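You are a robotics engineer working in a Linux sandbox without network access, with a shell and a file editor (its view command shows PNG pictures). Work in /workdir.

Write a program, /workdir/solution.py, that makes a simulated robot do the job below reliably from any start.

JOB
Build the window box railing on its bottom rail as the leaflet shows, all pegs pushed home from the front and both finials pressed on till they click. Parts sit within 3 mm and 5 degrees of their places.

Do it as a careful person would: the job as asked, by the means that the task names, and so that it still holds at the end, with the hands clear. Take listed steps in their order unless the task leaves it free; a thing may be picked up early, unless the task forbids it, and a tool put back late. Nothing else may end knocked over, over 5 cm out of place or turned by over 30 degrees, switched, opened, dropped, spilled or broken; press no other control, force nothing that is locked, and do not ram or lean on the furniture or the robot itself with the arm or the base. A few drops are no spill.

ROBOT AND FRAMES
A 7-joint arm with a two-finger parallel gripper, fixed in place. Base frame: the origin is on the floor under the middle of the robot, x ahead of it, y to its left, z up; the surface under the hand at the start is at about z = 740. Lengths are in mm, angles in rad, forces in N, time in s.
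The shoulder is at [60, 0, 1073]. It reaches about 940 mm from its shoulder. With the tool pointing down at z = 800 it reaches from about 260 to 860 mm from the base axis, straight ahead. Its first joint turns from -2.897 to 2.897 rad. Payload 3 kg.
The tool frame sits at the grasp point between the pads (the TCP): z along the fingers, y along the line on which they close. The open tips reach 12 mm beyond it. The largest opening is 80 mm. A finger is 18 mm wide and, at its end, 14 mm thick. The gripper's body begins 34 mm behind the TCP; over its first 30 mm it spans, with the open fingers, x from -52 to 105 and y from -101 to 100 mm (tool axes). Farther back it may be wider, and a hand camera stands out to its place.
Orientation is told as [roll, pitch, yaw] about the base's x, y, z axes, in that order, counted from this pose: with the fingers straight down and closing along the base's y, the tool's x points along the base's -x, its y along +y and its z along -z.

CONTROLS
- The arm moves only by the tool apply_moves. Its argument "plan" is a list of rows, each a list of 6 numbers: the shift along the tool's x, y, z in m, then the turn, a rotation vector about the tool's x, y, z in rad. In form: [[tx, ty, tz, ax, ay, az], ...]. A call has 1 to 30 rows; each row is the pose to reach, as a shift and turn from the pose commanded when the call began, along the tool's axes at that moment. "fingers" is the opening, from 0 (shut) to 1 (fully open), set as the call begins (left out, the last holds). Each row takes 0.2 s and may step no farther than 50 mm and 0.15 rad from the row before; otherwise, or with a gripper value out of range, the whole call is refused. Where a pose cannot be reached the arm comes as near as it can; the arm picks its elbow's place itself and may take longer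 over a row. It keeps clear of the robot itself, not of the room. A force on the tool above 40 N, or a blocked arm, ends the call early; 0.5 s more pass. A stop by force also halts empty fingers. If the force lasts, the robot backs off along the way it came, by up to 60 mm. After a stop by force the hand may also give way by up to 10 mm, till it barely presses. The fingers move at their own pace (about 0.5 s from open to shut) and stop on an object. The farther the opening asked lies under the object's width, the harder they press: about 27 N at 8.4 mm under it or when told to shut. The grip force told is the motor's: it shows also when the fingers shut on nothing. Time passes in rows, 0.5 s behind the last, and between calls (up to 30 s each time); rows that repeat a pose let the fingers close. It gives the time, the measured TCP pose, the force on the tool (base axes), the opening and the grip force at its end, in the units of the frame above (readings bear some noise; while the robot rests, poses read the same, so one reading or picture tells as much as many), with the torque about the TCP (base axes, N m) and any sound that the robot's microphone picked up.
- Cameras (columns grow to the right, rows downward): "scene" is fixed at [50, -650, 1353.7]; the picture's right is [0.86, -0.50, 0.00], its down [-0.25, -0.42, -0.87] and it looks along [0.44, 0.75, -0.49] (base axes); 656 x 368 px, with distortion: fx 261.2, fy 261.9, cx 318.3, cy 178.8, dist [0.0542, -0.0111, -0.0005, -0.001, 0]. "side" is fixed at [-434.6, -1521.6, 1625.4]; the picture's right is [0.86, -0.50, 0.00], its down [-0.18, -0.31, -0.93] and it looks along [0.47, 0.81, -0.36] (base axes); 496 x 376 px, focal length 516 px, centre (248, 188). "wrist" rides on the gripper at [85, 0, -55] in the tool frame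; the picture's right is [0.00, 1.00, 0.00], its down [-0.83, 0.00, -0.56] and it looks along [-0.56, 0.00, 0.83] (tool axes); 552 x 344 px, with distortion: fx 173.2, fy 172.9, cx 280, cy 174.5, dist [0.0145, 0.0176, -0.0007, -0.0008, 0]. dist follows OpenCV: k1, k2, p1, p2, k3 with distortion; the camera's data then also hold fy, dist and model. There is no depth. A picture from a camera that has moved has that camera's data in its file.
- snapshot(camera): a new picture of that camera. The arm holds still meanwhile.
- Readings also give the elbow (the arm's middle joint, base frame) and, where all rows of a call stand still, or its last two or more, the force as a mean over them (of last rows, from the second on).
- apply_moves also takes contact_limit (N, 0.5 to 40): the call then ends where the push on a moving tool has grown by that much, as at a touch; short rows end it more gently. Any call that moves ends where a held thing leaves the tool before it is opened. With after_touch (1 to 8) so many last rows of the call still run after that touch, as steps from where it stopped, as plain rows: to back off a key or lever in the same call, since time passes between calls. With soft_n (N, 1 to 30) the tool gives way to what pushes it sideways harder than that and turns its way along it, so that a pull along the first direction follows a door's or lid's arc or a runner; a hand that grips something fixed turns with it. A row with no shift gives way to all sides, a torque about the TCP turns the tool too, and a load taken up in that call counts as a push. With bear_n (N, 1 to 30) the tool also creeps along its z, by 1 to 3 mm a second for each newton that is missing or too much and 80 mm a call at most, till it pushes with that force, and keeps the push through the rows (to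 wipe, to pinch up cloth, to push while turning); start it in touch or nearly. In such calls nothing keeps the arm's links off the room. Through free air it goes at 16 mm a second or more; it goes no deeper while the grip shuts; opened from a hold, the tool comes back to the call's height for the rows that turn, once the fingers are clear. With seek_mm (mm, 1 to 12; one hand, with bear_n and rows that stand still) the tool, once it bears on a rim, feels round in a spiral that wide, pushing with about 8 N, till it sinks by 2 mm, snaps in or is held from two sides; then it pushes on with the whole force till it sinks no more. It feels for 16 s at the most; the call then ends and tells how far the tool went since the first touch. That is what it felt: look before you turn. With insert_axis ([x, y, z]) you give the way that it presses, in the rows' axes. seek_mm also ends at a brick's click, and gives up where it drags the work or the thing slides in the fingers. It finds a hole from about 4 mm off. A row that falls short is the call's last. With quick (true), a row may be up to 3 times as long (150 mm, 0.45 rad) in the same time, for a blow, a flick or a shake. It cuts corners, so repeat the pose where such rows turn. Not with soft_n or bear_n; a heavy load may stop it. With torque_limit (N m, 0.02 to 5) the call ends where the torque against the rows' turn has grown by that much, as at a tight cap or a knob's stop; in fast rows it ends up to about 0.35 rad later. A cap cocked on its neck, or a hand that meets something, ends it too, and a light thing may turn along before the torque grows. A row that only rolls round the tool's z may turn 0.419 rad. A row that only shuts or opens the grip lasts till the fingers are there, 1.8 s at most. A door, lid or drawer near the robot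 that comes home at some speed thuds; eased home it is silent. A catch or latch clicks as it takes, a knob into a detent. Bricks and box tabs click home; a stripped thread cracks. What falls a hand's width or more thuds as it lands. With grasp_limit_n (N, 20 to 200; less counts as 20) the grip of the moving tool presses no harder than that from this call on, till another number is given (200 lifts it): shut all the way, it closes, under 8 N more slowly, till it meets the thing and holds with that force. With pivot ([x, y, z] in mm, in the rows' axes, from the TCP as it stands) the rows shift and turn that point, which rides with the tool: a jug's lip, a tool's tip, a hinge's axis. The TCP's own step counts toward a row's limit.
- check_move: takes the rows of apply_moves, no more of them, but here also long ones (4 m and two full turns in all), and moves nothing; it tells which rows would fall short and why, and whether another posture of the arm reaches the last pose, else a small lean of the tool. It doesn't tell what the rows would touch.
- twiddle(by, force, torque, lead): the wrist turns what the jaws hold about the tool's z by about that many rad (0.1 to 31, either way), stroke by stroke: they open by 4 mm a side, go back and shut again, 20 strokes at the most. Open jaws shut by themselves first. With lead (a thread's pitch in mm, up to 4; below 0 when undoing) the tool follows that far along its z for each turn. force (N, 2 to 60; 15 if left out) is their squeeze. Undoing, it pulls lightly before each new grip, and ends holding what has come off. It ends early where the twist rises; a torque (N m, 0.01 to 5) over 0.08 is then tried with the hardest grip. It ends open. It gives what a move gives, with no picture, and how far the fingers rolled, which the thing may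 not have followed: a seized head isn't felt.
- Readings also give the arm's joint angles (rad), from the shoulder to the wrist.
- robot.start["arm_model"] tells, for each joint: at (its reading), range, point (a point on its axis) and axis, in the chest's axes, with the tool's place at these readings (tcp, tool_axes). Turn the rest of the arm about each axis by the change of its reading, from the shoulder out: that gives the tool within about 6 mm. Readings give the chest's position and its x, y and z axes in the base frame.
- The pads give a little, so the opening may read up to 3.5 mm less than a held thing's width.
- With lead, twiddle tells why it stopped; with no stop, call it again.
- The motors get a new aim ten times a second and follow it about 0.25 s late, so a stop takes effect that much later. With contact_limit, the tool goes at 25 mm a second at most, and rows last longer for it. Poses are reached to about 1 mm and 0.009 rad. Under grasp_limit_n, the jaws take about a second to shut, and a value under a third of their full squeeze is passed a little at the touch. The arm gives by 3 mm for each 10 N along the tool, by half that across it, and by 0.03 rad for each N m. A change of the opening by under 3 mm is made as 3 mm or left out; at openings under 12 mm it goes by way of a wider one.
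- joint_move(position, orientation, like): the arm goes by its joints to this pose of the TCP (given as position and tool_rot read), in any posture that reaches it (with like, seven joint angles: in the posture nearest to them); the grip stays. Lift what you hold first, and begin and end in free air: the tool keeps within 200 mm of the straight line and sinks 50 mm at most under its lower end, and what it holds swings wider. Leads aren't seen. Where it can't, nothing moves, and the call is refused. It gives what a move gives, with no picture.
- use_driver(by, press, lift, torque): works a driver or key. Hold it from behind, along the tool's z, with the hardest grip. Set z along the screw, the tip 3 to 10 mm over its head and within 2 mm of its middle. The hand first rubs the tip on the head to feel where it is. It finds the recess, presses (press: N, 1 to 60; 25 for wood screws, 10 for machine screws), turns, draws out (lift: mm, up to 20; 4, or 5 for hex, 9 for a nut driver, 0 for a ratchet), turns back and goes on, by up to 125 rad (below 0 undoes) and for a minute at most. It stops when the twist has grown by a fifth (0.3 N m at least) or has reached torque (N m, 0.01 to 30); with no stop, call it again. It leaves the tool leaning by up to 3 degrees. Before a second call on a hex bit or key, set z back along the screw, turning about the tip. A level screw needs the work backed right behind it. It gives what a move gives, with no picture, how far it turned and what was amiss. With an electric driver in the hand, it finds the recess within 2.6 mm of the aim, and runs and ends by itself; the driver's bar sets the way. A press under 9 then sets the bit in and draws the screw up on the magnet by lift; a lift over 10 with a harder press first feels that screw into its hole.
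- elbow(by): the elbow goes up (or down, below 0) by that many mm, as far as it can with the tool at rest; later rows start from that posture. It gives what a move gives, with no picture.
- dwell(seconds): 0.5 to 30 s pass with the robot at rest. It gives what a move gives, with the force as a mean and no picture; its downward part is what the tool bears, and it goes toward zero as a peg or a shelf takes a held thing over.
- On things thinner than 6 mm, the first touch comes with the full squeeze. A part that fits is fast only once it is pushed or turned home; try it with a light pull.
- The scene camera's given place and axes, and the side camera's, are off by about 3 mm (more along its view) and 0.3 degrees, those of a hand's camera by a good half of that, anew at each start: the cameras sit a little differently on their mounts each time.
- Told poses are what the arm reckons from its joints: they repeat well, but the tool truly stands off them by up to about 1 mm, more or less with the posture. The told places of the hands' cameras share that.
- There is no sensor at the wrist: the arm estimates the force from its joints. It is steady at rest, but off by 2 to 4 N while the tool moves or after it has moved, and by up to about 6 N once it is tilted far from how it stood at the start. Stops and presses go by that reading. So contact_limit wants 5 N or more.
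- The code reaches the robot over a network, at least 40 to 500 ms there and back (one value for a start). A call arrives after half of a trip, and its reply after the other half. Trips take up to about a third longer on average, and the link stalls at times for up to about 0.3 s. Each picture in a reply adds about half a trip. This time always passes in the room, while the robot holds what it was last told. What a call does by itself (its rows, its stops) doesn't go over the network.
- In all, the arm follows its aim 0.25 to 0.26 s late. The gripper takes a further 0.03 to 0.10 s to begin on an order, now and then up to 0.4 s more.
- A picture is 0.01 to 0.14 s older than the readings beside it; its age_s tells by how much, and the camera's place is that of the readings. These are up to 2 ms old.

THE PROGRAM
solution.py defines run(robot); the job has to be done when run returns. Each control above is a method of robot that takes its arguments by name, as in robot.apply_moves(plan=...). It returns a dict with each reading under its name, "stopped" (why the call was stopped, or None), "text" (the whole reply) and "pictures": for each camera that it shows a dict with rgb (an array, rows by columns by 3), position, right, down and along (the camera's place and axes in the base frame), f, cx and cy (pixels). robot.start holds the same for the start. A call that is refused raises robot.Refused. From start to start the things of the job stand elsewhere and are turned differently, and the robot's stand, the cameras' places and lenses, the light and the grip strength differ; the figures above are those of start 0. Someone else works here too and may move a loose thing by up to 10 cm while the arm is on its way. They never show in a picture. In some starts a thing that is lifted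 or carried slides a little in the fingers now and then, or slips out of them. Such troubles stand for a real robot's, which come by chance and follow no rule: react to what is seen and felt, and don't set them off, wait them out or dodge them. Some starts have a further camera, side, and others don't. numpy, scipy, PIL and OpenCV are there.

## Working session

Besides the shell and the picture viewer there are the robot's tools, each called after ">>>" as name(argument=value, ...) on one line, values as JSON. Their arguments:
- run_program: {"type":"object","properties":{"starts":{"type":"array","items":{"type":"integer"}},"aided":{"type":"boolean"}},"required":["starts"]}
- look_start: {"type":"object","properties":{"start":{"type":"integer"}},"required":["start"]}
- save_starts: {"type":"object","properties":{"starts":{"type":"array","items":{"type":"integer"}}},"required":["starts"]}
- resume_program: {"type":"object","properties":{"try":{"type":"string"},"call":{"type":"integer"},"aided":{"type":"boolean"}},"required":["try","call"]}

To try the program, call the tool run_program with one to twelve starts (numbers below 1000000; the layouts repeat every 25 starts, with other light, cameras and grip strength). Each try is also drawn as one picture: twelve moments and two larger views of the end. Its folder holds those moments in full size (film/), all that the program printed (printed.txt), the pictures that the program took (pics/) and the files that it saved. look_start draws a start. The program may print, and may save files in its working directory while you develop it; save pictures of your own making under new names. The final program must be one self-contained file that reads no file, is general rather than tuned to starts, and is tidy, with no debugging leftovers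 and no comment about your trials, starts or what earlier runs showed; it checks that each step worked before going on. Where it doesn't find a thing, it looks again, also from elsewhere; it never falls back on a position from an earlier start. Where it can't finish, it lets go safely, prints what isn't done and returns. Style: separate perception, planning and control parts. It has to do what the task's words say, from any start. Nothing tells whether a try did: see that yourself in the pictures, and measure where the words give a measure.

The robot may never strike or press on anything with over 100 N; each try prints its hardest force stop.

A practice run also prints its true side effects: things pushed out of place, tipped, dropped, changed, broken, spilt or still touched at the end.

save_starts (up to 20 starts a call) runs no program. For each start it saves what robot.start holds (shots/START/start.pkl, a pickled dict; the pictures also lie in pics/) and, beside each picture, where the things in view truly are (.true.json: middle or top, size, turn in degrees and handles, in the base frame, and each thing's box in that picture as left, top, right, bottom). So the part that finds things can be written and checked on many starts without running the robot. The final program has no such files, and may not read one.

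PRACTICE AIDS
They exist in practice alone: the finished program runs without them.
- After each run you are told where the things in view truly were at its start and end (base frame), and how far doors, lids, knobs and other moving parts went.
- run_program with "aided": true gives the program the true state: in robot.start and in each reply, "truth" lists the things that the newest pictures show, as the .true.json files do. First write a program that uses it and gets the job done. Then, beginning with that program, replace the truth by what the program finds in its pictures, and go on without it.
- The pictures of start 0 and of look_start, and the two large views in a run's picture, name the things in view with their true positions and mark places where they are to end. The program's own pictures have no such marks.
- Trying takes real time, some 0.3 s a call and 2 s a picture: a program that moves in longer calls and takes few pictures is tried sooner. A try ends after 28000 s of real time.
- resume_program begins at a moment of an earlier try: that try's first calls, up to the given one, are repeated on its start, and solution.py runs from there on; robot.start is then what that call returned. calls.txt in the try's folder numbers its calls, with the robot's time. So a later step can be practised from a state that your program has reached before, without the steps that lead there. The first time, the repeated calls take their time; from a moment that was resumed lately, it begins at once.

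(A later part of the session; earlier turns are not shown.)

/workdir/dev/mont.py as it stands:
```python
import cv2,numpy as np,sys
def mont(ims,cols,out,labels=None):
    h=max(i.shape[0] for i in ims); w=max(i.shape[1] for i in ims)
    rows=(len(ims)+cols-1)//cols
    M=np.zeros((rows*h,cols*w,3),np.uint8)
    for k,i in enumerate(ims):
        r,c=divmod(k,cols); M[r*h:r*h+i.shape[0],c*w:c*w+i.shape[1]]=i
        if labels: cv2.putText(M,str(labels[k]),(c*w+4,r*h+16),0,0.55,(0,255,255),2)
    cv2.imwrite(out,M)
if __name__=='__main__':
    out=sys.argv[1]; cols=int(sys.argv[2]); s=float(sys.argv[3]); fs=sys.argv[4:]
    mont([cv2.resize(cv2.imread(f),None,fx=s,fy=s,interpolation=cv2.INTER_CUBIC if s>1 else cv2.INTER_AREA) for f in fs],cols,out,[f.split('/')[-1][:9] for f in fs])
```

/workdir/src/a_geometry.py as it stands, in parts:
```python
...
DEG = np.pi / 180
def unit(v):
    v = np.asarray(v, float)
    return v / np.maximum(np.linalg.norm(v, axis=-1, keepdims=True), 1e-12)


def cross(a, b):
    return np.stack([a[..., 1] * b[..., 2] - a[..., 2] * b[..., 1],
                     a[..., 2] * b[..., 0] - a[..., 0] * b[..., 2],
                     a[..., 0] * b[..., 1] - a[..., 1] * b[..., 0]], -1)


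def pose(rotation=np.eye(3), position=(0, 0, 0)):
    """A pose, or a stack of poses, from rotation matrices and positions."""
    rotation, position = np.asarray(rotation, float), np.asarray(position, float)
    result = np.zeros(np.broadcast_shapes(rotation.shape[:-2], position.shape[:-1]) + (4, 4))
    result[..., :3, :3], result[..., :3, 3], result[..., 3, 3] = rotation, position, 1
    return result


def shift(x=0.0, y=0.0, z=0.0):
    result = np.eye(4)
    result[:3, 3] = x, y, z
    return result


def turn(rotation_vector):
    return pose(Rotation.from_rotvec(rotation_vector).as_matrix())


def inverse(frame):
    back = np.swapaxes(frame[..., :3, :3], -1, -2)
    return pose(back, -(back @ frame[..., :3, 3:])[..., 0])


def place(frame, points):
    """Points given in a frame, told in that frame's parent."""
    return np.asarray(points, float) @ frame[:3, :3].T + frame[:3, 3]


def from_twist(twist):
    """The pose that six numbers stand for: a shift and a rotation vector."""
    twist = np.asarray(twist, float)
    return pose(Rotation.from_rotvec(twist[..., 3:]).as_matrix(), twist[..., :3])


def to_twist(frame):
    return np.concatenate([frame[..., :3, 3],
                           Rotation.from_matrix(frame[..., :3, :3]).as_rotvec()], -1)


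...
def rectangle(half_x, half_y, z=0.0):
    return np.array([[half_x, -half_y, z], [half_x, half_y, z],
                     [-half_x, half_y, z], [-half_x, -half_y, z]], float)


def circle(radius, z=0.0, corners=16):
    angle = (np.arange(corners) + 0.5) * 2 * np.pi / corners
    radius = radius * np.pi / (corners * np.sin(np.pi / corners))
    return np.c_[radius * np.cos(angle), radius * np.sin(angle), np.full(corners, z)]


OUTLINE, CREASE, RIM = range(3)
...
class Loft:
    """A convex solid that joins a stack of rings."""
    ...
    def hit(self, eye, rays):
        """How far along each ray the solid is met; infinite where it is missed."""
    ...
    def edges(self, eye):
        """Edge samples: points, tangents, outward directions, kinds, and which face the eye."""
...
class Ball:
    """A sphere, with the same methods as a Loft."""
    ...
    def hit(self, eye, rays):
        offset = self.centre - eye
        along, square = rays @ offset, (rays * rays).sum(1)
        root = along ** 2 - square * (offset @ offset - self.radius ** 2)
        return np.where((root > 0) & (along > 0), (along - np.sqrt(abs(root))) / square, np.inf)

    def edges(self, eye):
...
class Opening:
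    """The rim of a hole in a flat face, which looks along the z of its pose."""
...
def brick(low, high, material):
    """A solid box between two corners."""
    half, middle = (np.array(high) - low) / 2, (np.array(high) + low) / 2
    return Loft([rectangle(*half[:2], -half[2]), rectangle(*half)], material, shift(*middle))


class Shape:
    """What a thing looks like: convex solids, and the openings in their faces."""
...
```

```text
SNAP 4 wrist s 0.79 ['stopped', 'text', 'taken', 'truth', 'pictures', 'tag', 'last']
GO [471.1 238.2 999.2] 1.16 [] time: 16.6 | position: [471.4, 238.2, 999.4] | tool_rot: [0.002, 0.51, 0.787] | force: [-0.5, 1.6, 2.7] | ft_torque: [-0.28, 0.03, 0.04] | gripper_width: 80.0 | gripper_force: 0.0 | joint angles: [0.841, 0.169, -0.286, 2.009, -0.068, 1.466, -0.215] | elbow: [165.1, 82.0, 1371.0] | joints allow a turn about the tool's z of: [2.269, -3.491] | chest position: [0.1, 0.1, 1072.8] | chest axes: [[1.0, -0.0001, 0.0], [0.0001, 1.0, 0.0], [0.0, 0.0, 1.0]]
SNAP 5 wrist s 0.54 ['stopped', 'text', 'taken', 'truth', 'pictures', 'tag', 'last']
GO [ 582.6  321.4 1016.5] 0.71 [] time: 18.9 | position: [582.7, 321.6, 1016.2] | tool_rot: [0.0, 0.164, 0.785] | force: [-0.2, 0.7, 0.9] | ft_torque: [-0.17, -0.02, 0.14] | gripper_width: 80.0 | gripper_force: 0.3 | joint angles: [0.836, 0.353, -0.312, 1.726, 0.07, 1.239, -0.279] | elbow: [201.1, 119.0, 1341.9] | joints allow a turn about the tool's z of: [2.443, -3.491] | chest position: [0.0, 0.1, 1072.8] | chest axes: [[1.0, 0.0, 0.0], [0.0, 1.0, 0.0], [0.0, 0.0, 1.0]]
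SNAP 6 wrist s 0.69 ['stopped', 'text', 'taken', 'truth', 'pictures', 'tag', 'last']
GO [ 530.   256.8 1020.6] 1.14 [] time: 22.5 | position: [530.2, 256.1, 1020.6] | tool_rot: [-0.005, 0.211, 2.094] | force: [1.3, -0.1, 0.6] | ft_torque: [0.15, 0.29, 0.0] | gripper_width: 80.0 | gripper_force: 0.0 | joint angles: [0.777, 0.024, -0.223, 2.182, -0.253, 0.955, -1.391] | elbow: [135.0, 48.9, 1387.1] | joints allow a turn about the tool's z of: [3.316, -2.094] | chest position: [0.0, 0.1, 1072.8] | chest axes: [[1.0, 0.0, 0.0], [0.0, 1.0, 0.0], [0.0, 0.0, 1.0]]
SNAP 7 wrist s 0.56 ['stopped', 'text', 'taken', 'truth', 'pictures', 'tag', 'last']
SNAP 8 scene  0.65 ['stopped', 'text', 'taken', 'truth', 'pictures', 'tag', 'last']
1798474006.522956

start 8: the program ran to its end; ended at 20 s after 15 calls; force stops 0; side effects: none; picture: runs/004_start8/film.png
truly, at the start (base frame, mm): heart board middle [415.0, 535.0, 824.0], turned -90.0 degrees; fir board middle [415.0, 605.0, 824.0], turned -90.0 degrees; heart board middle [475.0, 605.0, 824.0], turned -90.0 degrees; fir board middle [475.0, 535.0, 824.0], turned -90.0 degrees; heart board middle [595.0, 535.0, 824.0], turned -90.0 degrees; fir board middle [535.0, 535.0, 824.0], turned -90.0 degrees; heart board middle [535.0, 605.0, 824.0], turned -90.0 degrees; railing post middle [476.0, 85.0, 757.0], turned -82.0 degrees; peg middle [502.0, -46.0, 760.0], turned -90.0 degrees; peg middle [502.0, -82.0, 760.0], turned -90.0 degrees; railing post middle [683.0, -48.0, 757.0], turned 26.0 degrees; peg middle [502.0, -118.0, 760.0], turned -90.0 degrees; peg middle [482.0, -191.0, 747.0], turned 76.0 degrees; top rail middle [409.0, 235.0, 767.0], turned -90.0 degrees; finial middle [518.0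, 26.0, 764.0], turned -79.0 degrees; finial middle [325.0, -135.0, 764.0], turned -126.0 degrees
truly, at the end (base frame, mm): heart board middle [415.0, 535.0, 824.0], turned -90.0 degrees; fir board middle [415.0, 605.0, 824.0], turned -90.0 degrees; heart board middle [475.0, 605.0, 824.0], turned -90.0 degrees; fir board middle [475.0, 535.0, 824.0], turned -90.0 degrees; heart board middle [595.0, 535.0, 824.0], turned -90.0 degrees; fir board middle [535.0, 535.0, 824.0], turned -90.0 degrees; heart board middle [535.0, 605.0, 824.0], turned -90.0 degrees; railing post middle [476.0, 85.0, 757.0], turned -82.0 degrees; peg middle [502.0, -46.0, 760.0], turned -90.0 degrees; peg middle [502.0, -82.0, 760.0], turned -90.0 degrees; railing post middle [683.0, -48.0, 757.0], turned 26.0 degrees; peg middle [502.0, -118.0, 760.0], turned -90.0 degrees; peg middle [482.0, -191.0, 747.0], turned 76.0 degrees; top rail middle [409.0, 235.0, 767.0], turned -90.0 degrees; finial middle [518.0, 26.0, 764.0], turned -79.0 degrees; finial middle [325.0, -135.0, 764.0], turned -126.0 degrees
 0.0, 0.0], [0.0, 1.0, 0.0], [0.0, 0.0, 1.0]]
SNAP 3 wrist s 0.51 ['stopped', 'text', 'taken', 'truth', 'pictures', 'tag', 'last']
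GO [ 458.   135.9 1020.5] 1.05 [] time: 11.7 | position: [458.6, 136.0, 1020.9] | tool_rot: [0.002, 0.106, -1.309] | force: [-0.7, 2.7, 0.5] | ft_torque: [-0.29, -0.21, -0.02] | gripper_width: 79.9 | gripper_force: 0.0 | joint angles: [0.433, -0.323, -0.138, 2.557, 0.08, 0.902, 1.562] | elbow: [44.0, -20.0, 1399.0] | joints allow a turn about the tool's z of: [0.524, -6.109] | chest position: [0.2, -0.0, 1073.0] | chest axes: [[1.0, 0.0, 0.0], [0.0, 1.0, 0.0], [0.0, 0.0, 1.0]]
SNAP 4 wrist s 0.65 ['stopped', 'text', 'taken', 'truth', 'pictures', 'tag', 'last']
GO [451.9 -65.  999.2] 1.02 [] time: 14.7 | position: [451.9, -65.6, 999.8] | tool_rot: [-0.002, 0.513, -0.002] | force: [-0.8, 0.8, 1.7] | ft_torque: [-0.04, -0.14, -0.19] | gripper_width: 79.9 | gripper_force: 0.0 | joint angles: [0.37, -0.056, -0.499, 2.278, -0.087, 1.424, -0.084] | elbow: [124.9, -17.0, 1393.1] | joints allow a turn about the tool's z of: [2.094, -3.491] | chest position: [0.2, -0.0, 1073.0] | chest axes: [[1.0, 0.0, 0.0], [0.0, 1.0, 0.0], [0.0, 0.0, 1.0]]
SNAP 5 wrist s 0.47 ['stopped', 'text', 'taken', 'truth', 'pictures', 'tag', 'last']
GO [ 589.5  -85.  1016.5] 0.64 [] time: 16.6 | position: [589.6, -84.9, 1017.0] | tool_rot: [0.002, 0.162, 0.002] | force: [-1.7, 0.2, 0.3] | ft_torque: [-0.15, -0.32, -0.16] | gripper_width: 79.9 | gripper_force: 0.0 | joint angles: [0.328, 0.124, -0.496, 2.044, 0.037, 1.148, -0.187] | elbow: [177.9, -1.0, 1377.9] | joints allow a turn about the tool's z of: [2.269, -3.491] | chest position: [0.2, -0.0, 1073.0] | chest axes: [[1.0, 0.0, 0.0], [0.0, 1.0, 0.0], [0.0, 0.0, 1.0]]
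SNAP 6 wrist s 0.46 ['stopped', 'text', 'taken', 'truth', 'pictures', 'tag', 'last']
GO [ 506.7  -93.5 1020.6] 1.23 [] time: 19.7 | position: [506.8, -93.5, 1020.7] | tool_rot: [-0.002, 0.218, 1.309] | force: [1.0, -1.0, 1.6] | ft_torque: [0.2, -0.15, -0.06] | gripper_width: 79.9 | gripper_force: 0.0 | joint angles: [0.401, -0.222, -0.525, 2.419, -0.394, 0.984, -1.19] | elbow: [76.1, -38.0, 1397.1] | joints allow a turn about the tool's z of: [3.316, -2.793] | chest position: [0.2, -0.0, 1073.0] | chest axes: [[1.0, 0.0, 0.0], [0.0, 1.0, 0.0], [0.0, 0.0, 1.0]]
SNAP 7 wrist s 0.5 ['stopped', 'text', 'taken', 'truth', 'pictures', 'tag', 'last']
SNAP 8 scene  0.58 ['stopped', 'text', 'taken', 'truth', 'pictures', 'tag', 'last']
1798474007.149886

start 9: the program ran to its end; ended at 19 s after 15 calls; force stops 0; side effects: none; picture: runs/004_start9/film.png
truly, at the start (base frame, mm): heart board middle [57.0, 672.0, 824.0], turned -45.0 degrees; fir board middle [7.0, 721.0, 824.0], turned -45.0 degrees; heart board middle [49.0, 764.0, 824.0], turned -45.0 degrees; fir board middle [99.0, 714.0, 824.0], turned -45.0 degrees; heart board middle [184.0, 799.0, 824.0], turned -45.0 degrees; fir board middle [141.0, 757.0, 824.0], turned -45.0 degrees; heart board middle [92.0, 806.0, 824.0], turned -45.0 degrees; railing post middle [410.0, 417.0, 757.0], turned -141.0 degrees; peg middle [499.0, 286.0, 749.0], turned -53.0 degrees; peg middle [555.0, 297.0, 760.0], turned -45.0 degrees; railing post middle [440.0, 169.0, 757.0], turned 34.0 degrees; peg middle [580.0, 272.0, 760.0], turned -45.0 degrees; peg middle [606.0, 246.0, 760.0], turned -45.0 degrees; top rail middle [265.0, 456.0, 767.0], turned -45.0 degrees; finial middle [485.0,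 247.0, 756.0], turned 99.0 degrees; finial middle [530.0, 207.0, 764.0], turned -39.0 degrees
truly, at the end (base frame, mm): heart board middle [57.0, 672.0, 824.0], turned -45.0 degrees; fir board middle [7.0, 721.0, 824.0], turned -45.0 degrees; heart board middle [49.0, 764.0, 824.0], turned -45.0 degrees; fir board middle [99.0, 714.0, 824.0], turned -45.0 degrees; heart board middle [184.0, 799.0, 824.0], turned -45.0 degrees; fir board middle [141.0, 757.0, 824.0], turned -45.0 degrees; heart board middle [92.0, 806.0, 824.0], turned -45.0 degrees; railing post middle [410.0, 417.0, 757.0], turned -141.0 degrees; peg middle [499.0, 286.0, 749.0], turned -53.0 degrees; peg middle [555.0, 297.0, 760.0], turned -45.0 degrees; railing post middle [440.0, 169.0, 757.0], turned 34.0 degrees; peg middle [580.0, 272.0, 760.0], turned -45.0 degrees; peg middle [606.0, 246.0, 760.0], turned -45.0 degrees; top rail middle [265.0, 456.0, 767.0], turned -45.0 degrees; finial middle [485.0, 247.0, 756.0], turned 99.0 degrees; finial middle [530.0, 207.0, 764.0], turned -39.0 degrees
: [[1.0, 0.0, 0.0], [0.0, 1.0, 0.0], [0.0, 0.0, 1.0]]
SNAP 3 wrist s 0.46 ['stopped', 'text', 'taken', 'truth', 'pictures', 'tag', 'last']
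GO [ 369.1  420.  1020.5] 1.0 [] time: 12.0 | position: [369.9, 419.9, 1019.7] | tool_rot: [-0.002, 0.112, -0.525] | force: [0.0, 0.3, 0.2] | ft_torque: [-0.07, -0.11, 0.01] | gripper_width: 80.0 | gripper_force: 0.0 | joint angles: [0.74, -0.009, 0.164, 2.217, 0.138, 0.955, 1.349] | elbow: [108.9, 63.1, 1390.0] | joints allow a turn about the tool's z of: [0.698, -4.887] | chest position: [-0.2, 0.2, 1073.0] | chest axes: [[1.0, 0.0, 0.0], [0.0, 1.0, 0.0], [0.0, 0.0, 1.0]]
SNAP 4 wrist s 0.66 ['stopped', 'text', 'taken', 'truth', 'pictures', 'tag', 'last']
GO [506.9 273.6 999.2] 1.02 [] time: 14.8 | position: [506.5, 273.6, 998.9] | tool_rot: [-0.002, 0.509, 0.785] | force: [-1.2, -0.2, -0.5] | ft_torque: [-0.02, -0.26, -0.07] | gripper_width: 80.0 | gripper_force: 0.0 | joint angles: [0.527, 0.305, 0.068, 1.808, -0.113, 1.531, -0.155] | elbow: [207.2, 92.0, 1349.0] | joints allow a turn about the tool's z of: [2.269, -3.491] | chest position: [-0.1, 0.2, 1073.0] | chest axes: [[1.0, 0.0, 0.0], [0.0, 1.0, 0.0], [0.0, 0.0, 1.0]]
SNAP 5 wrist s 0.47 ['stopped', 'text', 'taken', 'truth', 'pictures', 'tag', 'last']
GO [ 618.3  356.8 1016.5] 0.55 [] time: 16.4 | position: [618.8, 356.7, 1016.5] | tool_rot: [0.0, 0.159, 0.789] | force: [-0.4, -0.4, 1.0] | ft_torque: [0.07, -0.2, 0.04] | gripper_width: 80.0 | gripper_force: 0.0 | joint angles: [0.511, 0.496, 0.084, 1.485, -0.073, 1.319, -0.176] | elbow: [251.0, 114.9, 1312.1] | joints allow a turn about the tool's z of: [2.443, -3.665] | chest position: [-0.1, 0.2, 1073.0] | chest axes: [[1.0, 0.0, 0.0], [0.0, 1.0, 0.0], [0.0, 0.0, 1.0]]
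SNAP 6 wrist s 0.44 ['stopped', 'text', 'taken', 'truth', 'pictures', 'tag', 'last']
GO [ 565.7  292.2 1020.6] 0.96 [] time: 19.2 | position: [565.6, 291.8, 1020.6] | tool_rot: [0.003, 0.211, 2.098] | force: [-0.1, 1.4, -1.1] | ft_torque: [-0.16, -0.13, 0.0] | gripper_width: 80.0 | gripper_force: 0.2 | joint angles: [0.384, 0.169, 0.202, 1.991, -0.29, 1.019, -1.356] | elbow: [177.0, 65.0, 1371.1] | joints allow a turn about the tool's z of: [3.491, -2.269] | chest position: [-0.1, 0.2, 1073.0] | chest axes: [[1.0, 0.0, 0.0], [0.0, 1.0, 0.0], [0.0, 0.0, 1.0]]
SNAP 7 wrist s 0.65 ['stopped', 'text', 'taken', 'truth', 'pictures', 'tag', 'last']
SNAP 8 scene  0.54 ['stopped', 'text', 'taken', 'truth', 'pictures', 'tag', 'last']
1798474010.697118

start 10: the program ran to its end; ended at 21 s after 15 calls; force stops 0; side effects: none; picture: runs/004_start10/film.png
truly, at the start (base frame, mm): heart board middle [365.0, 485.0, 824.0], turned -90.0 degrees; fir board middle [365.0, 555.0, 824.0], turned -90.0 degrees; heart board middle [425.0, 555.0, 824.0], turned -90.0 degrees; fir board middle [425.0, 485.0, 824.0], turned -90.0 degrees; heart board middle [545.0, 485.0, 824.0], turned -90.0 degrees; fir board middle [485.0, 485.0, 824.0], turned -90.0 degrees; heart board middle [485.0, 555.0, 824.0], turned -90.0 degrees; railing post middle [470.0, -3.0, 840.0], turned -15.0 degrees; peg middle [452.0, -96.0, 760.0], turned -90.0 degrees; peg middle [452.0, -132.0, 760.0], turned -90.0 degrees; railing post middle [564.0, 145.0, 840.0], turned 50.0 degrees; peg middle [452.0, -168.0, 760.0], turned -90.0 degrees; peg middle [452.0, -204.0, 760.0], turned -90.0 degrees; top rail middle [347.0, 195.0, 767.0], turned 81.0 degrees; finial middle [339.0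, -77.0, 764.0], turned -74.0 degrees; finial middle [276.0, -195.0, 764.0], turned -56.0 degrees
truly, at the end (base frame, mm): heart board middle [365.0, 485.0, 824.0], turned -90.0 degrees; fir board middle [365.0, 555.0, 824.0], turned -90.0 degrees; heart board middle [425.0, 555.0, 824.0], turned -90.0 degrees; fir board middle [425.0, 485.0, 824.0], turned -90.0 degrees; heart board middle [545.0, 485.0, 824.0], turned -90.0 degrees; fir board middle [485.0, 485.0, 824.0], turned -90.0 degrees; heart board middle [485.0, 555.0, 824.0], turned -90.0 degrees; railing post middle [470.0, -3.0, 840.0], turned -15.0 degrees; peg middle [452.0, -96.0, 760.0], turned -90.0 degrees; peg middle [452.0, -132.0, 760.0], turned -90.0 degrees; railing post middle [564.0, 145.0, 840.0], turned 50.0 degrees; peg middle [452.0, -168.0, 760.0], turned -90.0 degrees; peg middle [452.0, -204.0, 760.0], turned -90.0 degrees; top rail middle [347.0, 195.0, 767.0], turned 81.0 degrees; finial middle [339.0, -77.0, 764.0], turned -74.0 degrees; finial middle [276.0, -195.0, 764.0], turned -56.0 degrees
[[1.0, 0.0, 0.0], [0.0, 1.0, 0.0], [0.0, 0.0, 1.0]]
SNAP 3 wrist s 0.62 ['stopped', 'text', 'taken', 'truth', 'pictures', 'tag', 'last']
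GO [ 408.    85.9 1020.5] 1.25 [] time: 12.6 | position: [408.1, 85.5, 1020.4] | tool_rot: [0.002, 0.11, -1.309] | force: [0.1, -0.8, 0.2] | ft_torque: [0.14, 0.08, -0.01] | gripper_width: 80.1 | gripper_force: 0.0 | joint angles: [0.068, -0.527, 0.129, 2.724, 0.213, 0.96, 1.365] | elbow: [-29.1, 4.8, 1386.9] | joints allow a turn about the tool's z of: [1.396, -5.934] | chest position: [-0.1, -0.1, 1073.0] | chest axes: [[1.0, 0.0, 0.0], [0.0, 1.0, 0.0], [0.0, 0.0, 1.0]]
SNAP 4 wrist s 1.1 ['stopped', 'text', 'taken', 'truth', 'pictures', 'tag', 'last']
GO [ 401.9 -115.   999.2] 1.16 [] time: 15.7 | position: [401.7, -114.7, 998.8] | tool_rot: [0.0, 0.51, 0.0] | force: [0.4, 1.5, 1.1] | ft_torque: [-0.35, 0.02, -0.01] | gripper_width: 80.1 | gripper_force: 0.2 | joint angles: [0.035, -0.173, -0.288, 2.414, -0.164, 1.396, -0.164] | elbow: [85.0, -23.1, 1398.1] | joints allow a turn about the tool's z of: [2.269, -3.491] | chest position: [-0.1, -0.1, 1073.0] | chest axes: [[1.0, 0.0, 0.0], [0.0, 1.0, 0.0], [0.0, 0.0, 1.0]]
SNAP 5 wrist s 0.61 ['stopped', 'text', 'taken', 'truth', 'pictures', 'tag', 'last']
GO [ 539.5 -135.  1016.5] 0.68 [] time: 17.6 | position: [539.7, -135.2, 1015.9] | tool_rot: [0.002, 0.161, -0.002] | force: [-1.4, 0.9, 1.1] | ft_torque: [-0.15, -0.29, 0.05] | gripper_width: 80.1 | gripper_force: 0.0 | joint angles: [0.035, 0.0, -0.297, 2.189, -0.045, 1.11, -0.236] | elbow: [140.0, -21.1, 1389.1] | joints allow a turn about the tool's z of: [2.269, -3.316] | chest position: [-0.1, -0.1, 1073.0] | chest axes: [[1.0, 0.0, 0.0], [0.0, 1.0, 0.0], [0.0, 0.0, 1.0]]
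SNAP 6 wrist s 1.08 ['stopped', 'text', 'taken', 'truth', 'pictures', 'tag', 'last']
GO [ 456.7 -143.5 1020.6] 1.25 [] time: 20.7 | position: [456.4, -143.8, 1020.5] | tool_rot: [-0.002, 0.215, 1.311] | force: [0.8, -1.3, 0.3] | ft_torque: [0.08, 0.03, 0.05] | gripper_width: 80.1 | gripper_force: 0.0 | joint angles: [0.061, -0.332, -0.332, 2.546, -0.398, 0.948, -1.323] | elbow: [33.0, -29.0, 1397.1] | joints allow a turn about the tool's z of: [3.491, -2.793] | chest position: [-0.1, -0.1, 1073.0] | chest axes: [[1.0, 0.0, 0.0], [0.0, 1.0, 0.0], [0.0, 0.0, 1.0]]
SNAP 7 wrist s 0.56 ['stopped', 'text', 'taken', 'truth', 'pictures', 'tag', 'last']
SNAP 8 scene  0.82 ['stopped', 'text', 'taken', 'truth', 'pictures', 'tag', 'last']
1798473995.618605

start 11: the program ran to its end; ended at 21 s after 15 calls; force stops 0; side effects: none; picture: runs/004_start11/film.png
truly, at the start (base frame, mm): heart board middle [21.0, 636.0, 824.0], turned -45.0 degrees; fir board middle [-28.0, 686.0, 824.0], turned -45.0 degrees; heart board middle [14.0, 728.0, 824.0], turned -45.0 degrees; fir board middle [64.0, 679.0, 824.0], turned -45.0 degrees; heart board middle [148.0, 764.0, 824.0], turned -45.0 degrees; fir board middle [106.0, 721.0, 824.0], turned -45.0 degrees; heart board middle [57.0, 771.0, 824.0], turned -45.0 degrees; railing post middle [379.0, 372.0, 757.0], turned -128.0 degrees; peg middle [519.0, 262.0, 760.0], turned -45.0 degrees; railing post middle [457.0, 283.0, 769.0], turned -46.0 degrees; peg middle [545.0, 237.0, 760.0], turned -45.0 degrees; peg middle [570.0, 211.0, 760.0], turned -45.0 degrees; top rail middle [230.0, 421.0, 767.0], turned -45.0 degrees; finial middle [403.0, 173.0, 764.0], turned -40.0 degrees; finial middle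 [469.0, 105.0, 764.0], turned -39.0 degrees
truly, at the end (base frame, mm): heart board middle [21.0, 636.0, 824.0], turned -45.0 degrees; fir board middle [-28.0, 686.0, 824.0], turned -45.0 degrees; heart board middle [14.0, 728.0, 824.0], turned -45.0 degrees; fir board middle [64.0, 679.0, 824.0], turned -45.0 degrees; heart board middle [148.0, 764.0, 824.0], turned -45.0 degrees; fir board middle [106.0, 721.0, 824.0], turned -45.0 degrees; heart board middle [57.0, 771.0, 824.0], turned -45.0 degrees; railing post middle [379.0, 372.0, 757.0], turned -128.0 degrees; peg middle [494.0, 287.0, 760.0], turned -42.0 degrees; peg middle [519.0, 262.0, 760.0], turned -45.0 degrees; railing post middle [457.0, 283.0, 769.0], turned -46.0 degrees; peg middle [545.0, 237.0, 760.0], turned -45.0 degrees; peg middle [570.0, 211.0, 760.0], turned -45.0 degrees; top rail middle [230.0, 421.0, 767.0], turned -45.0 degrees; finial middle [403.0, 173.0, 764.0], turned -40.0 degrees; finial middle [469.0, 105.0, 764.0], turned -39.0 degrees
 0.0, 0.0], [0.0, 1.0, 0.0], [0.0, 0.0, 1.0]]
SNAP 3 wrist s 0.51 ['stopped', 'text', 'taken', 'truth', 'pictures', 'tag', 'last']
GO [ 333.8  384.6 1020.5] 1.11 [] time: 12.3 | position: [333.9, 384.5, 1020.3] | tool_rot: [-0.002, 0.107, -0.524] | force: [1.5, 0.0, -0.7] | ft_torque: [0.02, 0.03, -0.13] | gripper_width: 80.1 | gripper_force: 0.0 | joint angles: [1.061, -0.155, -0.14, 2.384, 0.105, 0.929, 1.384] | elbow: [84.9, 22.0, 1398.0] | joints allow a turn about the tool's z of: [0.698, -5.061] | chest position: [-0.0, -0.0, 1072.9] | chest axes: [[1.0, 0.0, 0.0], [0.0, 1.0, 0.0], [0.0, 0.0, 1.0]]
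SNAP 4 wrist s 0.87 ['stopped', 'text', 'taken', 'truth', 'pictures', 'tag', 'last']
GO [471.6 238.2 999.2] 1.32 [] time: 15.5 | position: [472.0, 237.6, 999.3] | tool_rot: [-0.002, 0.511, 0.787] | force: [0.0, 0.4, 1.3] | ft_torque: [-0.07, -0.07, -0.03] | gripper_width: 80.1 | gripper_force: 0.1 | joint angles: [0.941, 0.178, -0.389, 2.007, -0.054, 1.466, -0.229] | elbow: [161.8, 87.0, 1371.1] | joints allow a turn about the tool's z of: [2.269, -3.316] | chest position: [-0.0, -0.0, 1072.9] | chest axes: [[1.0, 0.0, 0.0], [0.0, 1.0, 0.0], [0.0, 0.0, 1.0]]
SNAP 5 wrist s 0.73 ['stopped', 'text', 'taken', 'truth', 'pictures', 'tag', 'last']
GO [ 583.1  321.4 1016.5] 0.74 [] time: 17.5 | position: [583.4, 321.1, 1016.7] | tool_rot: [0.002, 0.164, 0.786] | force: [-2.3, -0.1, 1.7] | ft_torque: [0.09, -0.36, -0.17] | gripper_width: 80.1 | gripper_force: 0.0 | joint angles: [0.867, 0.358, -0.351, 1.723, 0.086, 1.243, -0.291] | elbow: [200.0, 121.0, 1342.0] | joints allow a turn about the tool's z of: [2.443, -3.491] | chest position: [0.1, 0.1, 1072.9] | chest axes: [[1.0, 0.0, 0.0], [0.0, 1.0, 0.0], [0.0, 0.0, 1.0]]
SNAP 6 wrist s 0.99 ['stopped', 'text', 'taken', 'truth', 'pictures', 'tag', 'last']
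GO [ 530.4  256.8 1020.6] 1.27 [] time: 20.7 | position: [530.6, 256.7, 1020.9] | tool_rot: [-0.001, 0.215, 2.096] | force: [1.3, 2.0, 0.0] | ft_torque: [-0.13, 0.14, -0.23] | gripper_width: 80.1 | gripper_force: 0.1 | joint angles: [0.815, 0.028, -0.258, 2.176, -0.255, 0.958, -1.391] | elbow: [136.0, 50.2, 1387.0] | joints allow a turn about the tool's z of: [3.316, -2.094] | chest position: [-0.0, -0.0, 1072.9] | chest axes: [[1.0, 0.0, 0.0], [0.0, 1.0, 0.0], [0.0, 0.0, 1.0]]
SNAP 7 wrist s 0.76 ['stopped', 'text', 'taken', 'truth', 'pictures', 'tag', 'last']
SNAP 8 scene  0.64 ['stopped', 'text', 'taken', 'truth', 'pictures', 'tag', 'last']
1798473994.6783729
```

```bash
cd /workdir
cat > src/b_models.py <<'E'
# ======================================================================================
# MODELS
# The bench frame has its origin on the bench top under the middle of the bottom rail,
# x to the back, y to the left and z up. A part's frame has these axes when it is built in.
# ======================================================================================

OTHER, GREEN, BROWN, TAN, RED, CREAM, BLACK, PAPER, HAND = range(9)

RAIL_HALF = (22.0, 230.0)
RAIL_BOTTOM, RAIL_TOP = 20.0, 60.0
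POST_Y = 202.0
SLOT_PITCH = 52.0
MORTISE_HALF = (8.8, 11.6)
SLOT_HALF = (5.5, 23.6)
PEG_HEIGHT = 44.0
PEG_HOLE = 4.6
BLOCK_X, BLOCK_Y, BLOCK_TOP = 45.0, -340.0, 40.0
BLOCK_HALF, BLOCK_HOLE = (25.0, 65.0), (9.5, 12.5, 38.0)
FOOT = (55.0, 132.0, 16.0, 28.0)
BATTEN = (-155.0, 150.0, 37.0, 10.0, 12.0)
TRAY = (-96.0, -404.0, -32.0, -266.0, 4.0)
RACK = (-168.0, 265.0, 50.0, 405.0, 26.0)
RACK_SLOT = (6.0, 24.0)
LEAF = (74.0, 208.0, 35.0, 290.0)
BENCH = (-290.0, 305.0, -435.0)
POST = (-100.5, -95.0, -70.0, 54.0, 78.0, 83.0, 97.0, 100.5)
TENON = (8.0, 11.0, 3.0, 3.0, 5.0, 2.0)
POST_HOLE = (-85.0, 68.0, 5.2)
PEG = (-30.5, -11.0, 24.5, 30.5, 8.0, 4.2, 1.8)
FINIAL = (13.0, -8.0, 9.0)
TOP_HOLE = (8.8, 11.6, 0.0)

FACE_FRONT, FACE_BACK = turn(-90 * DEG * Y), turn(90 * DEG * Y)


def fixture_shapes():
    rail = Shape(
        [brick((-RAIL_HALF[0], -RAIL_HALF[1], RAIL_BOTTOM), (*RAIL_HALF, RAIL_TOP), BROWN)]
        + [brick((-FOOT[0], y - FOOT[2], 0), (FOOT[0], y + FOOT[2], FOOT[3]), TAN) for y in (-FOOT[1], FOOT[1])],
        [Opening(rectangle(*MORTISE_HALF), BROWN, shift(0, y, RAIL_TOP)) for y in (-POST_Y, POST_Y)]
        + [Opening(rectangle(*SLOT_HALF), BROWN, shift(0, k * SLOT_PITCH, RAIL_TOP)) for k in range(-3, 4)]
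        + [Opening(circle(PEG_HOLE), BROWN, shift(-RAIL_HALF[0], y, PEG_HEIGHT) @ FACE_FRONT) for y in (-POST_Y, POST_Y)])
    block = Shape(
        [brick((BLOCK_X - BLOCK_HALF[0], BLOCK_Y - BLOCK_HALF[1], 0), (BLOCK_X + BLOCK_HALF[0], BLOCK_Y + BLOCK_HALF[1], BLOCK_TOP), TAN)],
        [Opening(rectangle(*BLOCK_HOLE[:2]), TAN, shift(BLOCK_X, BLOCK_Y + y, BLOCK_TOP)) for y in (-BLOCK_HOLE[2], BLOCK_HOLE[2])])
    battens = Shape([brick((BATTEN[0] - BATTEN[2], y - BATTEN[3], 0), (BATTEN[0] + BATTEN[2], y + BATTEN[3], BATTEN[4]), TAN) for y in (-BATTEN[1], BATTEN[1])])
    tray = Shape([brick((*TRAY[:2], 0), TRAY[2:], BLACK)])
    rack = Shape([brick((*RACK[:2], 0), RACK[2:], TAN)],
                 [Opening(rectangle(*RACK_SLOT), TAN, shift(30, 370, RACK[4]))])
    leaflet = Shape([Loft([rectangle(1.5, LEAF[1]), rectangle(1.5, LEAF[1], LEAF[3])], PAPER, shift(LEAF[0] + 1.5) @ turn(LEAF[2] * DEG * Y)),
                     brick((LEAF[0] + 3, -LEAF[1], 0), (268, LEAF[1], 2), PAPER)])
    bench = Shape([brick((BENCH[0], BENCH[2], -20), (BENCH[1], 480, 0), GREEN)])
    return dict(rail=rail, block=block, battens=battens, tray=tray, rack=rack, leaflet=leaflet, bench=bench)


def part_shapes():
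    tx, ty, c0, c1, r, rc = TENON
    post = Shape(
        [brick((-17, -17, POST[2]), (17, 17, POST[3]), BROWN),
         Loft([rectangle(tx - c0, ty - c0, POST[0]), rectangle(tx, ty, POST[1]), rectangle(tx, ty, POST[2])], BROWN),
         Loft([rectangle(tx, ty, POST[3]), rectangle(tx, ty, POST[4]), rectangle(tx - c1, ty - c1, POST[5])], BROWN),
         Loft([circle(r, POST[5]), circle(r, POST[6]), circle(r - rc, POST[7])], TAN)],
        [Opening(circle(POST_HOLE[2]), BROWN, shift(z=z) @ face @ shift(z=tx)) for z in POST_HOLE[:2] for face in (FACE_FRONT, FACE_BACK)])
    peg = Shape([Loft([circle(PEG[4], PEG[0]), circle(PEG[4], PEG[1])], TAN, FACE_BACK),
                 Loft([circle(PEG[5], PEG[1]), circle(PEG[5], PEG[2]), circle(PEG[6], PEG[3])], TAN, FACE_BACK)])
    finial = Shape([Ball(17, (0, 0, 7), RED), Loft([circle(FINIAL[0], -24), circle(FINIAL[0], FINIAL[1])], RED)])
    rail = Shape([brick((-22, -230, -15), (22, 230, 15), BROWN)],
                 [Opening(rectangle(*TOP_HOLE[:2]), BROWN, shift(0, y, 15)) for y in (-POST_Y, POST_Y)]
                 + [Opening(circle(PEG_HOLE), BROWN, shift(0, y, TOP_HOLE[2]) @ face @ shift(z=22)) for y in (-POST_Y, POST_Y) for face in (FACE_FRONT, FACE_BACK)])
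    heart = Shape([brick((-5, -23, -78), (5, 23, 78), RED)])
    fir = Shape([brick((-5, -23, -78), (5, 23, 78), CREAM)])
    return dict(post=post, peg=peg, finial=finial, rail=rail, heart=heart, fir=fir)


def hand_shape(opening):
    solids = [brick((-32, -104, -130), (32, 104, -37), HAND)]
    for side in (np.eye(4), turn(np.pi * Z)):
        at = side @ shift(y=opening / 2)
        solids.append(Loft([rectangle(9.2, 7.6, -9.5), rectangle(9.2, 7.2, 9.5)], HAND, at @ shift(y=7)))
        solids.append(Loft([rectangle(11, 13, -45) + 14 * Y, rectangle(9.2, 5, -9) + 11 * Y], HAND, at))
    return Shape(solids)


E
cat > src/c_perception.py <<'E'
# ======================================================================================
# PERCEPTION
# ======================================================================================

@dataclass(eq=False)
class Body:
    """A shape at a pose."""
    shape: Shape
    pose: np.ndarray


class View:
    """One picture with its camera."""

    def __init__(self, picture, hand=None):
        self.rgb = np.asarray(picture["rgb"], np.float32)
        self.size = np.array(self.rgb.shape[1::-1])
        self.focal = np.array([picture["f"], picture.get("fy", picture["f"])])
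        self.centre = np.array([picture["cx"], picture["cy"]]) - 0.5
        self.distortion = np.array(picture.get("dist", np.zeros(5)), float)
        axes = np.array([picture["right"], picture["down"], picture["along"]]).T
        self.told = pose(Rotation.from_matrix(axes).as_matrix(), picture["position"])
        self.pose = self.told
        self.hand = hand

    @property
    def eye(self):
        return self.pose[:3, 3]

    def project(self, points):
        """Pixels and depths of points."""
        local = (points - self.eye) @ self.pose[:3, :3]
        depth = local[..., 2]
        x, y = (np.clip(local[..., k] / np.maximum(depth, 1e-3), -4, 4) for k in (0, 1))
        k1, k2, p1, p2, k3 = self.distortion
        r2 = np.minimum(x * x + y * y, 4.5)
        gain = 1 + r2 * (k1 + r2 * (k2 + r2 * k3)) + 2 * (p1 * y + p2 * x)
        return np.stack([x * gain + p2 * r2, y * gain + p1 * r2], -1) * self.focal + self.centre, depth

    def rays(self, pixels):
        """The ray through each pixel, scaled to a depth of one."""
        flat = ((pixels - self.centre) / self.focal).reshape(-1, 1, 2)
        flat = cv2.undistortPointsIter(flat, np.eye(3), self.distortion, None, None, (3, 30, 1e-6))
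        return np.c_[flat[:, 0], np.ones(len(flat))] @ self.pose[:3, :3].T

    def holds(self, pixels, border=0):
        return ((pixels >= border) & (pixels <= self.size - 1 - border)).all(-1)


def cast(bodies, eye, rays):
    """What each ray meets first: its depth, its material and the number of its body."""
    depth = np.full(len(rays), np.inf)
    material, number = np.full(len(rays), OTHER), np.full(len(rays), -1)
    for k, body in enumerate(bodies):
        axes = body.pose[:3, :3]
        reach, stuff = body.shape.hit((eye - body.pose[:3, 3]) @ axes, rays @ axes)
        nearer = reach < depth
        depth[nearer], material[nearer], number[nearer] = reach[nearer], stuff[nearer], k
    return depth, material, number


def visible_edges(view, body, bodies):
    """The edge samples of a body that the view shows, with what lies on either side."""
    points, tangents, outward, kind, material = body.shape.edges(place(inverse(body.pose), view.eye))
    points = place(body.pose, points)
    tangents, outward = tangents @ body.pose[:3, :3].T, outward @ body.pose[:3, :3].T
    pixels, depth = view.project(points)
    across = unit(cross(points - view.eye, tangents))
    across *= np.sign((across * outward).sum(1))[:, None]
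    along = view.project(points + 0.1 * tangents)[0] - pixels
    normals = unit(along[:, ::-1] * [1, -1])
    normals *= np.sign((normals * (view.project(points + 0.1 * across)[0] - pixels)).sum(1))[:, None]
    keep = np.flatnonzero((depth > 20) & view.holds(pixels, 6)
                          & (np.linalg.norm(along, axis=1) * depth > 0.03 * view.focal[0]))
    rays = (points[keep] - view.eye) / depth[keep, None]
    step = across[keep] * 2.2 / view.focal[0]
    scene = [body] + [other for other in bodies if other is not body] + [view.hand] * bool(view.hand)
    reach, stuff, number = (a.reshape(3, -1) for a in cast(scene, view.eye, np.vstack([rays - step, rays, rays + step])))
    hidden = (reach[1] < depth[keep] - 2.5) | ((number > 0) & (reach < depth[keep] - 8)).any(0) | (stuff == HAND).any(0)
    hidden |= (kind[keep] != RIM) & (reach[2] < depth[keep] - 8)
    keep, beyond = keep[~hidden], stuff[2][~hidden]
    return dict(index=keep, points=points[keep], pixels=pixels[keep], normals=normals[keep], kind=kind[keep],
                material=material[keep], beyond=beyond, depth=depth[keep])


def find_edges(view, edges, reach):
    """For each edge sample, how many pixels outward the picture shows it, and how surely."""
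    steps = np.arange(-reach - 3, reach + 3.1, 0.5)
    normals = edges["normals"][:, None]
    line = edges["pixels"][:, None] + steps[:, None] * normals
    sideways = normals[..., ::-1] * [1, -1]
    colour = sum(cv2.remap(view.rgb, (line + k * sideways).astype(np.float32), None, cv2.INTER_CUBIC,
                           borderMode=cv2.BORDER_REPLICATE) for k in (-0.8, 0, 0.8)) / 3
    slope = ndimage.gaussian_filter1d(colour, 1.2, axis=1, order=1) * 2
    strength = np.linalg.norm(slope, axis=2)
    strength[edges["kind"] == RIM] *= slope[edges["kind"] == RIM].sum(2) < 0
    peak = (strength >= np.roll(strength, 1, 1)) & (strength > np.roll(strength, -1, 1)) & (abs(steps) <= reach)
    best = (peak * strength * np.exp(-(steps / reach) ** 2)).argmax(1)
    rows = np.arange(len(best))
    before, top, after = (strength[rows, best + k] for k in (-1, 0, 1))
    offset = steps[best] + 0.25 * (after - before) / np.maximum(2 * top - before - after, 1e-6)
    return offset, peak[rows, best] * np.clip((top - 2.5) / 10, 0, 1)


E
cat > dev/lib.py <<'E'
import glob,pickle,sys,types,numpy as np,cv2
sys.path.insert(0,'/workdir/dev')
from mont import mont
S=types.ModuleType('S'); sys.modules['S']=S
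for f in sorted(glob.glob('/workdir/src/*.py')): exec(compile(open(f).read(),f,'exec'),S.__dict__)
np.set_printoptions(precision=2,suppress=True,linewidth=170)
def toolpose(r): return S.pose(S.Rotation.from_euler('xyz',r['tool_rot']).as_matrix()@np.diag([-1.,1,-1]),r['position'])
def overlay(view,bodies,s=3,only=None,crop=None):
    im=cv2.resize(view.rgb[:,:,::-1].astype(np.uint8),None,fx=s,fy=s,interpolation=cv2.INTER_CUBIC)
    for b in (only or bodies):
        e=S.visible_edges(view,b,bodies)
        for p,k in zip(e['pixels'],e['kind']): cv2.circle(im,tuple(np.int32(np.round((p+.5)*s-.5))),1,[(255,255,0),(255,0,255),(0,255,255)][k],-1)
    if crop is not None:
        c=np.int32((view.project(np.array(crop[0],float))[0]+.5)*s); w,h=crop[1:]
        im=cv2.getRectSubPix(im,(w,h),(float(np.clip(c[0],0,im.shape[1]-1)),float(np.clip(c[1],0,im.shape[0]-1))))
    return im[::-1,::-1].copy() if view.hand else im
E
cat > dev/fitdim.py <<'E'
from lib import *
from S import *
log=pickle.load(open('/workdir/runs/003_start6/log.pkl','rb'))+pickle.load(open('/workdir/runs/004_start6/log.pkl','rb'))[1:]
for f in sys.argv[1:]: log+=pickle.load(open(f,'rb'))
views=[View(r['pictures']['wrist'],Body(hand_shape(80),toolpose(r['last']))) for r in log if 'wrist' in r['pictures'] and 'last' in r]
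J=shift(565,185,740)
items=[('F',n,0) for n in fixture_shapes()]
P=[J]
def add(n,T): P.append(T); items.append(('P',n,len(P)-1))
for k in range(4): add('peg',shift(502,-96-36*k,760))
add('rail',shift(410,185,767)); add('finial',shift(337,-60,764)); add('finial',shift(420,-92,764))
for c,a in (((491,141,757),82),((332,-175,757),132)): add('post',shift(*c)@turn(a*DEG*Z)@turn(90*DEG*Y))
for n,x,y in (('heart',415,485),('fir',415,555),('heart',475,555),('fir',475,485),('heart',595,485),('fir',535,485),('heart',535,555)): add(n,shift(x,y,824))
P0=[p.copy() for p in P]
names='RAIL_HALF RAIL_BOTTOM RAIL_TOP POST_Y SLOT_PITCH MORTISE_HALF SLOT_HALF PEG_HEIGHT PEG_HOLE BLOCK_X BLOCK_Y BLOCK_TOP BLOCK_HALF BLOCK_HOLE FOOT BATTEN TRAY RACK RACK_SLOT LEAF BENCH POST TENON POST_HOLE PEG FINIAL TOP_HOLE'.split()
sizes=[np.size(getattr(S,n)) for n in names]; x=np.concatenate([np.ravel(getattr(S,n)) for n in names])+0.013; x0=x.copy()
def build(x):
    i=0
    for n,s in zip(names,sizes): setattr(S,n,float(x[i]) if s==1 else tuple(x[i:i+s])); i+=s
    sh=dict(F=fixture_shapes(),P=part_shapes()); return [Body(sh[a][n],P[k]) for a,n,k in items]
mount=np.eye(4); D=[np.eye(4) for v in views]
nx=len(x); N=nx+6*len(P)+6+6*len(views)
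for it,reach in enumerate((5,4,3,2,2,1.5,1.5)):
    Bs=[build(x+1e-3*np.eye(nx)[i]) for i in range(nx)]; B=build(x)
    H=np.zeros((N,N)); g=np.zeros(N); allr=[]
    for vi,v in enumerate(views):
        v.pose=v.told@mount@D[vi]
        for bi,b in enumerate(B):
            e=visible_edges(v,b,B)
            if len(e['index'])<3: continue
            r,w=find_edges(v,e,reach); w=w/(1+(r/(0.3*reach))**2)**2; r=np.where(w>0,r,0)
            p=e['points']; G=np.stack([((v.project(p+0.01*a)[0]-e['pixels'])*e['normals']).sum(1)/0.01 for a in np.eye(3)],1)
            A=np.zeros((len(p),N)); k=nx+6*items[bi][2]; R=b.pose[:3,:3]
            A[:,k:k+6]=np.c_[G@R,cross(p-b.pose[:3,3],G)@R]
            k=nx+6*len(P); Rc=v.pose[:3,:3]; A[:,k:k+6]=-np.c_[G@Rc,cross(p-v.eye,G)@Rc]; A[:,k+6+6*vi:k+12+6*vi]=A[:,k:k+6]
            eye=place(inverse(b.pose),v.eye)
            al=lambda s:np.vstack([i.edges(eye)[0] if isinstance(i,Ball) else i.points for i in s.solids+s.openings])
            a0=al(b.shape); loc=place(inverse(b.pose),p); idx=np.argmin(((loc[:,None]-a0[None])**2).sum(2),1)
            for i in range(nx):
                a1=al(Bs[i][bi].shape)
                if len(a1)==len(a0): A[:,i]=(((a1-a0)[idx]/1e-3)*(G@R)).sum(1)
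            w=w/0.5**2
            H+=A.T@(A*w[:,None]); g+=A.T@(w*r); allr+=list(r[w>0.5])
    pri=np.r_[np.full(nx,1/3**2),np.tile([1/.4**2]*3+[1/.02**2]*3,len(P)),[1/2**2]*3+[1/.005**2]*3,np.tile([1/.4**2]*3+[1/.001**2]*3,len(views))]
    cur=np.r_[x-x0,np.concatenate([to_twist(inverse(a)@b) for a,b in zip(P0,P)]),to_twist(mount),np.concatenate([to_twist(d) for d in D])]
    H+=np.diag(pri); d=np.linalg.solve(H,g-pri*cur); x=x+d[:nx]; d=d[nx:].reshape(-1,6)
    for k in range(len(P)): P[k]=P[k]@from_twist(d[k])
    mount=mount@from_twist(d[len(P)]); D=[a@from_twist(b) for a,b in zip(D,d[len(P)+1:])]
    print(it,len(allr),np.std(allr).round(3),np.mean(allr).round(3))
B=build(x); sd=np.sqrt(np.diag(np.linalg.inv(H))); i=0
for n,s in zip(names,sizes): print(n,x[i:i+s],'sd',sd[i:i+s].max().round(2)); i+=s
k=[1,1,1,1e3,1e3,1e3]
print('mount',to_twist(mount)*k,'jig',to_twist(inverse(J)@P[0])*k,'viewsd',np.std([to_twist(d)*k for d in D],0))
print('cam in tool',to_twist(inverse(views[0].hand.pose)@views[0].told)[:3],to_twist(inverse(views[0].hand.pose)@views[0].told@mount)[:3])
mont([overlay(views[i],B,2,crop=(c,900,560)) for i,c in((0,(700,185,860)),(11,(450,-130,760)),(16,(440,-50,760)),(18,(480,420,800)))],2,'/workdir/v/a.png')
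E
time python3 dev/fitdim.py
```

```text
0 23656 0.967 -0.004
1 25382 0.52 -0.043
2 25582 0.357 -0.039
3 24883 0.266 -0.027
4 24812 0.258 -0.027
5 23913 0.221 -0.02
6 23828 0.219 -0.02
RAIL_HALF [ 22.01 230.13] sd 0.07
RAIL_BOTTOM [18.35] sd 0.1
RAIL_TOP [61.75] sd 0.06
POST_Y [200.26] sd 0.04
SLOT_PITCH [51.07] sd 0.02
MORTISE_HALF [ 8.4  11.53] sd 0.06
SLOT_HALF [ 5.29 23.51] sd 0.04
PEG_HEIGHT [45.37] sd 0.12
PEG_HOLE [4.36] sd 0.05
BLOCK_X [45.13] sd 0.05
BLOCK_Y [-340.43] sd 0.07
BLOCK_TOP [39.78] sd 0.06
BLOCK_HALF [25.88 64.99] sd 0.04
BLOCK_HOLE [ 8.93 12.15 38.09] sd 0.05
FOOT [ 54.98 130.18  15.86  29.66] sd 0.07
BATTEN [-155.24  150.15   34.83    9.75   12.02] sd 0.15
TRAY [ -96.89 -405.27  -30.12 -265.38    0.54] sd 0.12
RACK [-170.45  265.71   49.78  405.6    25.58] sd 0.2
RACK_SLOT [ 5.49 23.8 ] sd 0.29
LEAF [ 75.08 207.74  34.44 288.15] sd 0.27
BENCH [-289.81  303.17 -434.82] sd 0.2
POST [-100.85  -96.79  -67.17   55.5    82.11   86.36   97.66  100.11] sd 0.39
TENON [ 8.1  10.92  3.19  2.45  4.85  1.63] sd 0.2
POST_HOLE [-84.76  70.37   4.53] sd 0.29
PEG [-29.32 -11.61  27.3   31.35   7.81   3.68   1.26] sd 0.35
FINIAL [13.99 -3.52  9.01] sd 3.0
TOP_HOLE [ 8.54 11.59 -0.51] sd 0.13
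mount [ 0.29  0.37 -0.89 -0.33  4.52 -0.61] jig [ 0.39  0.07  0.43  0.66 -2.01  0.18] viewsd [0.27 0.29 0.3  0.93 0.82 0.77]
cam in tool [ 84.87   0.32 -54.76] [ 85.06   0.61 -55.7 ]
real	0m51.910s
user	1m5.490s
sys	0m0.328s
```

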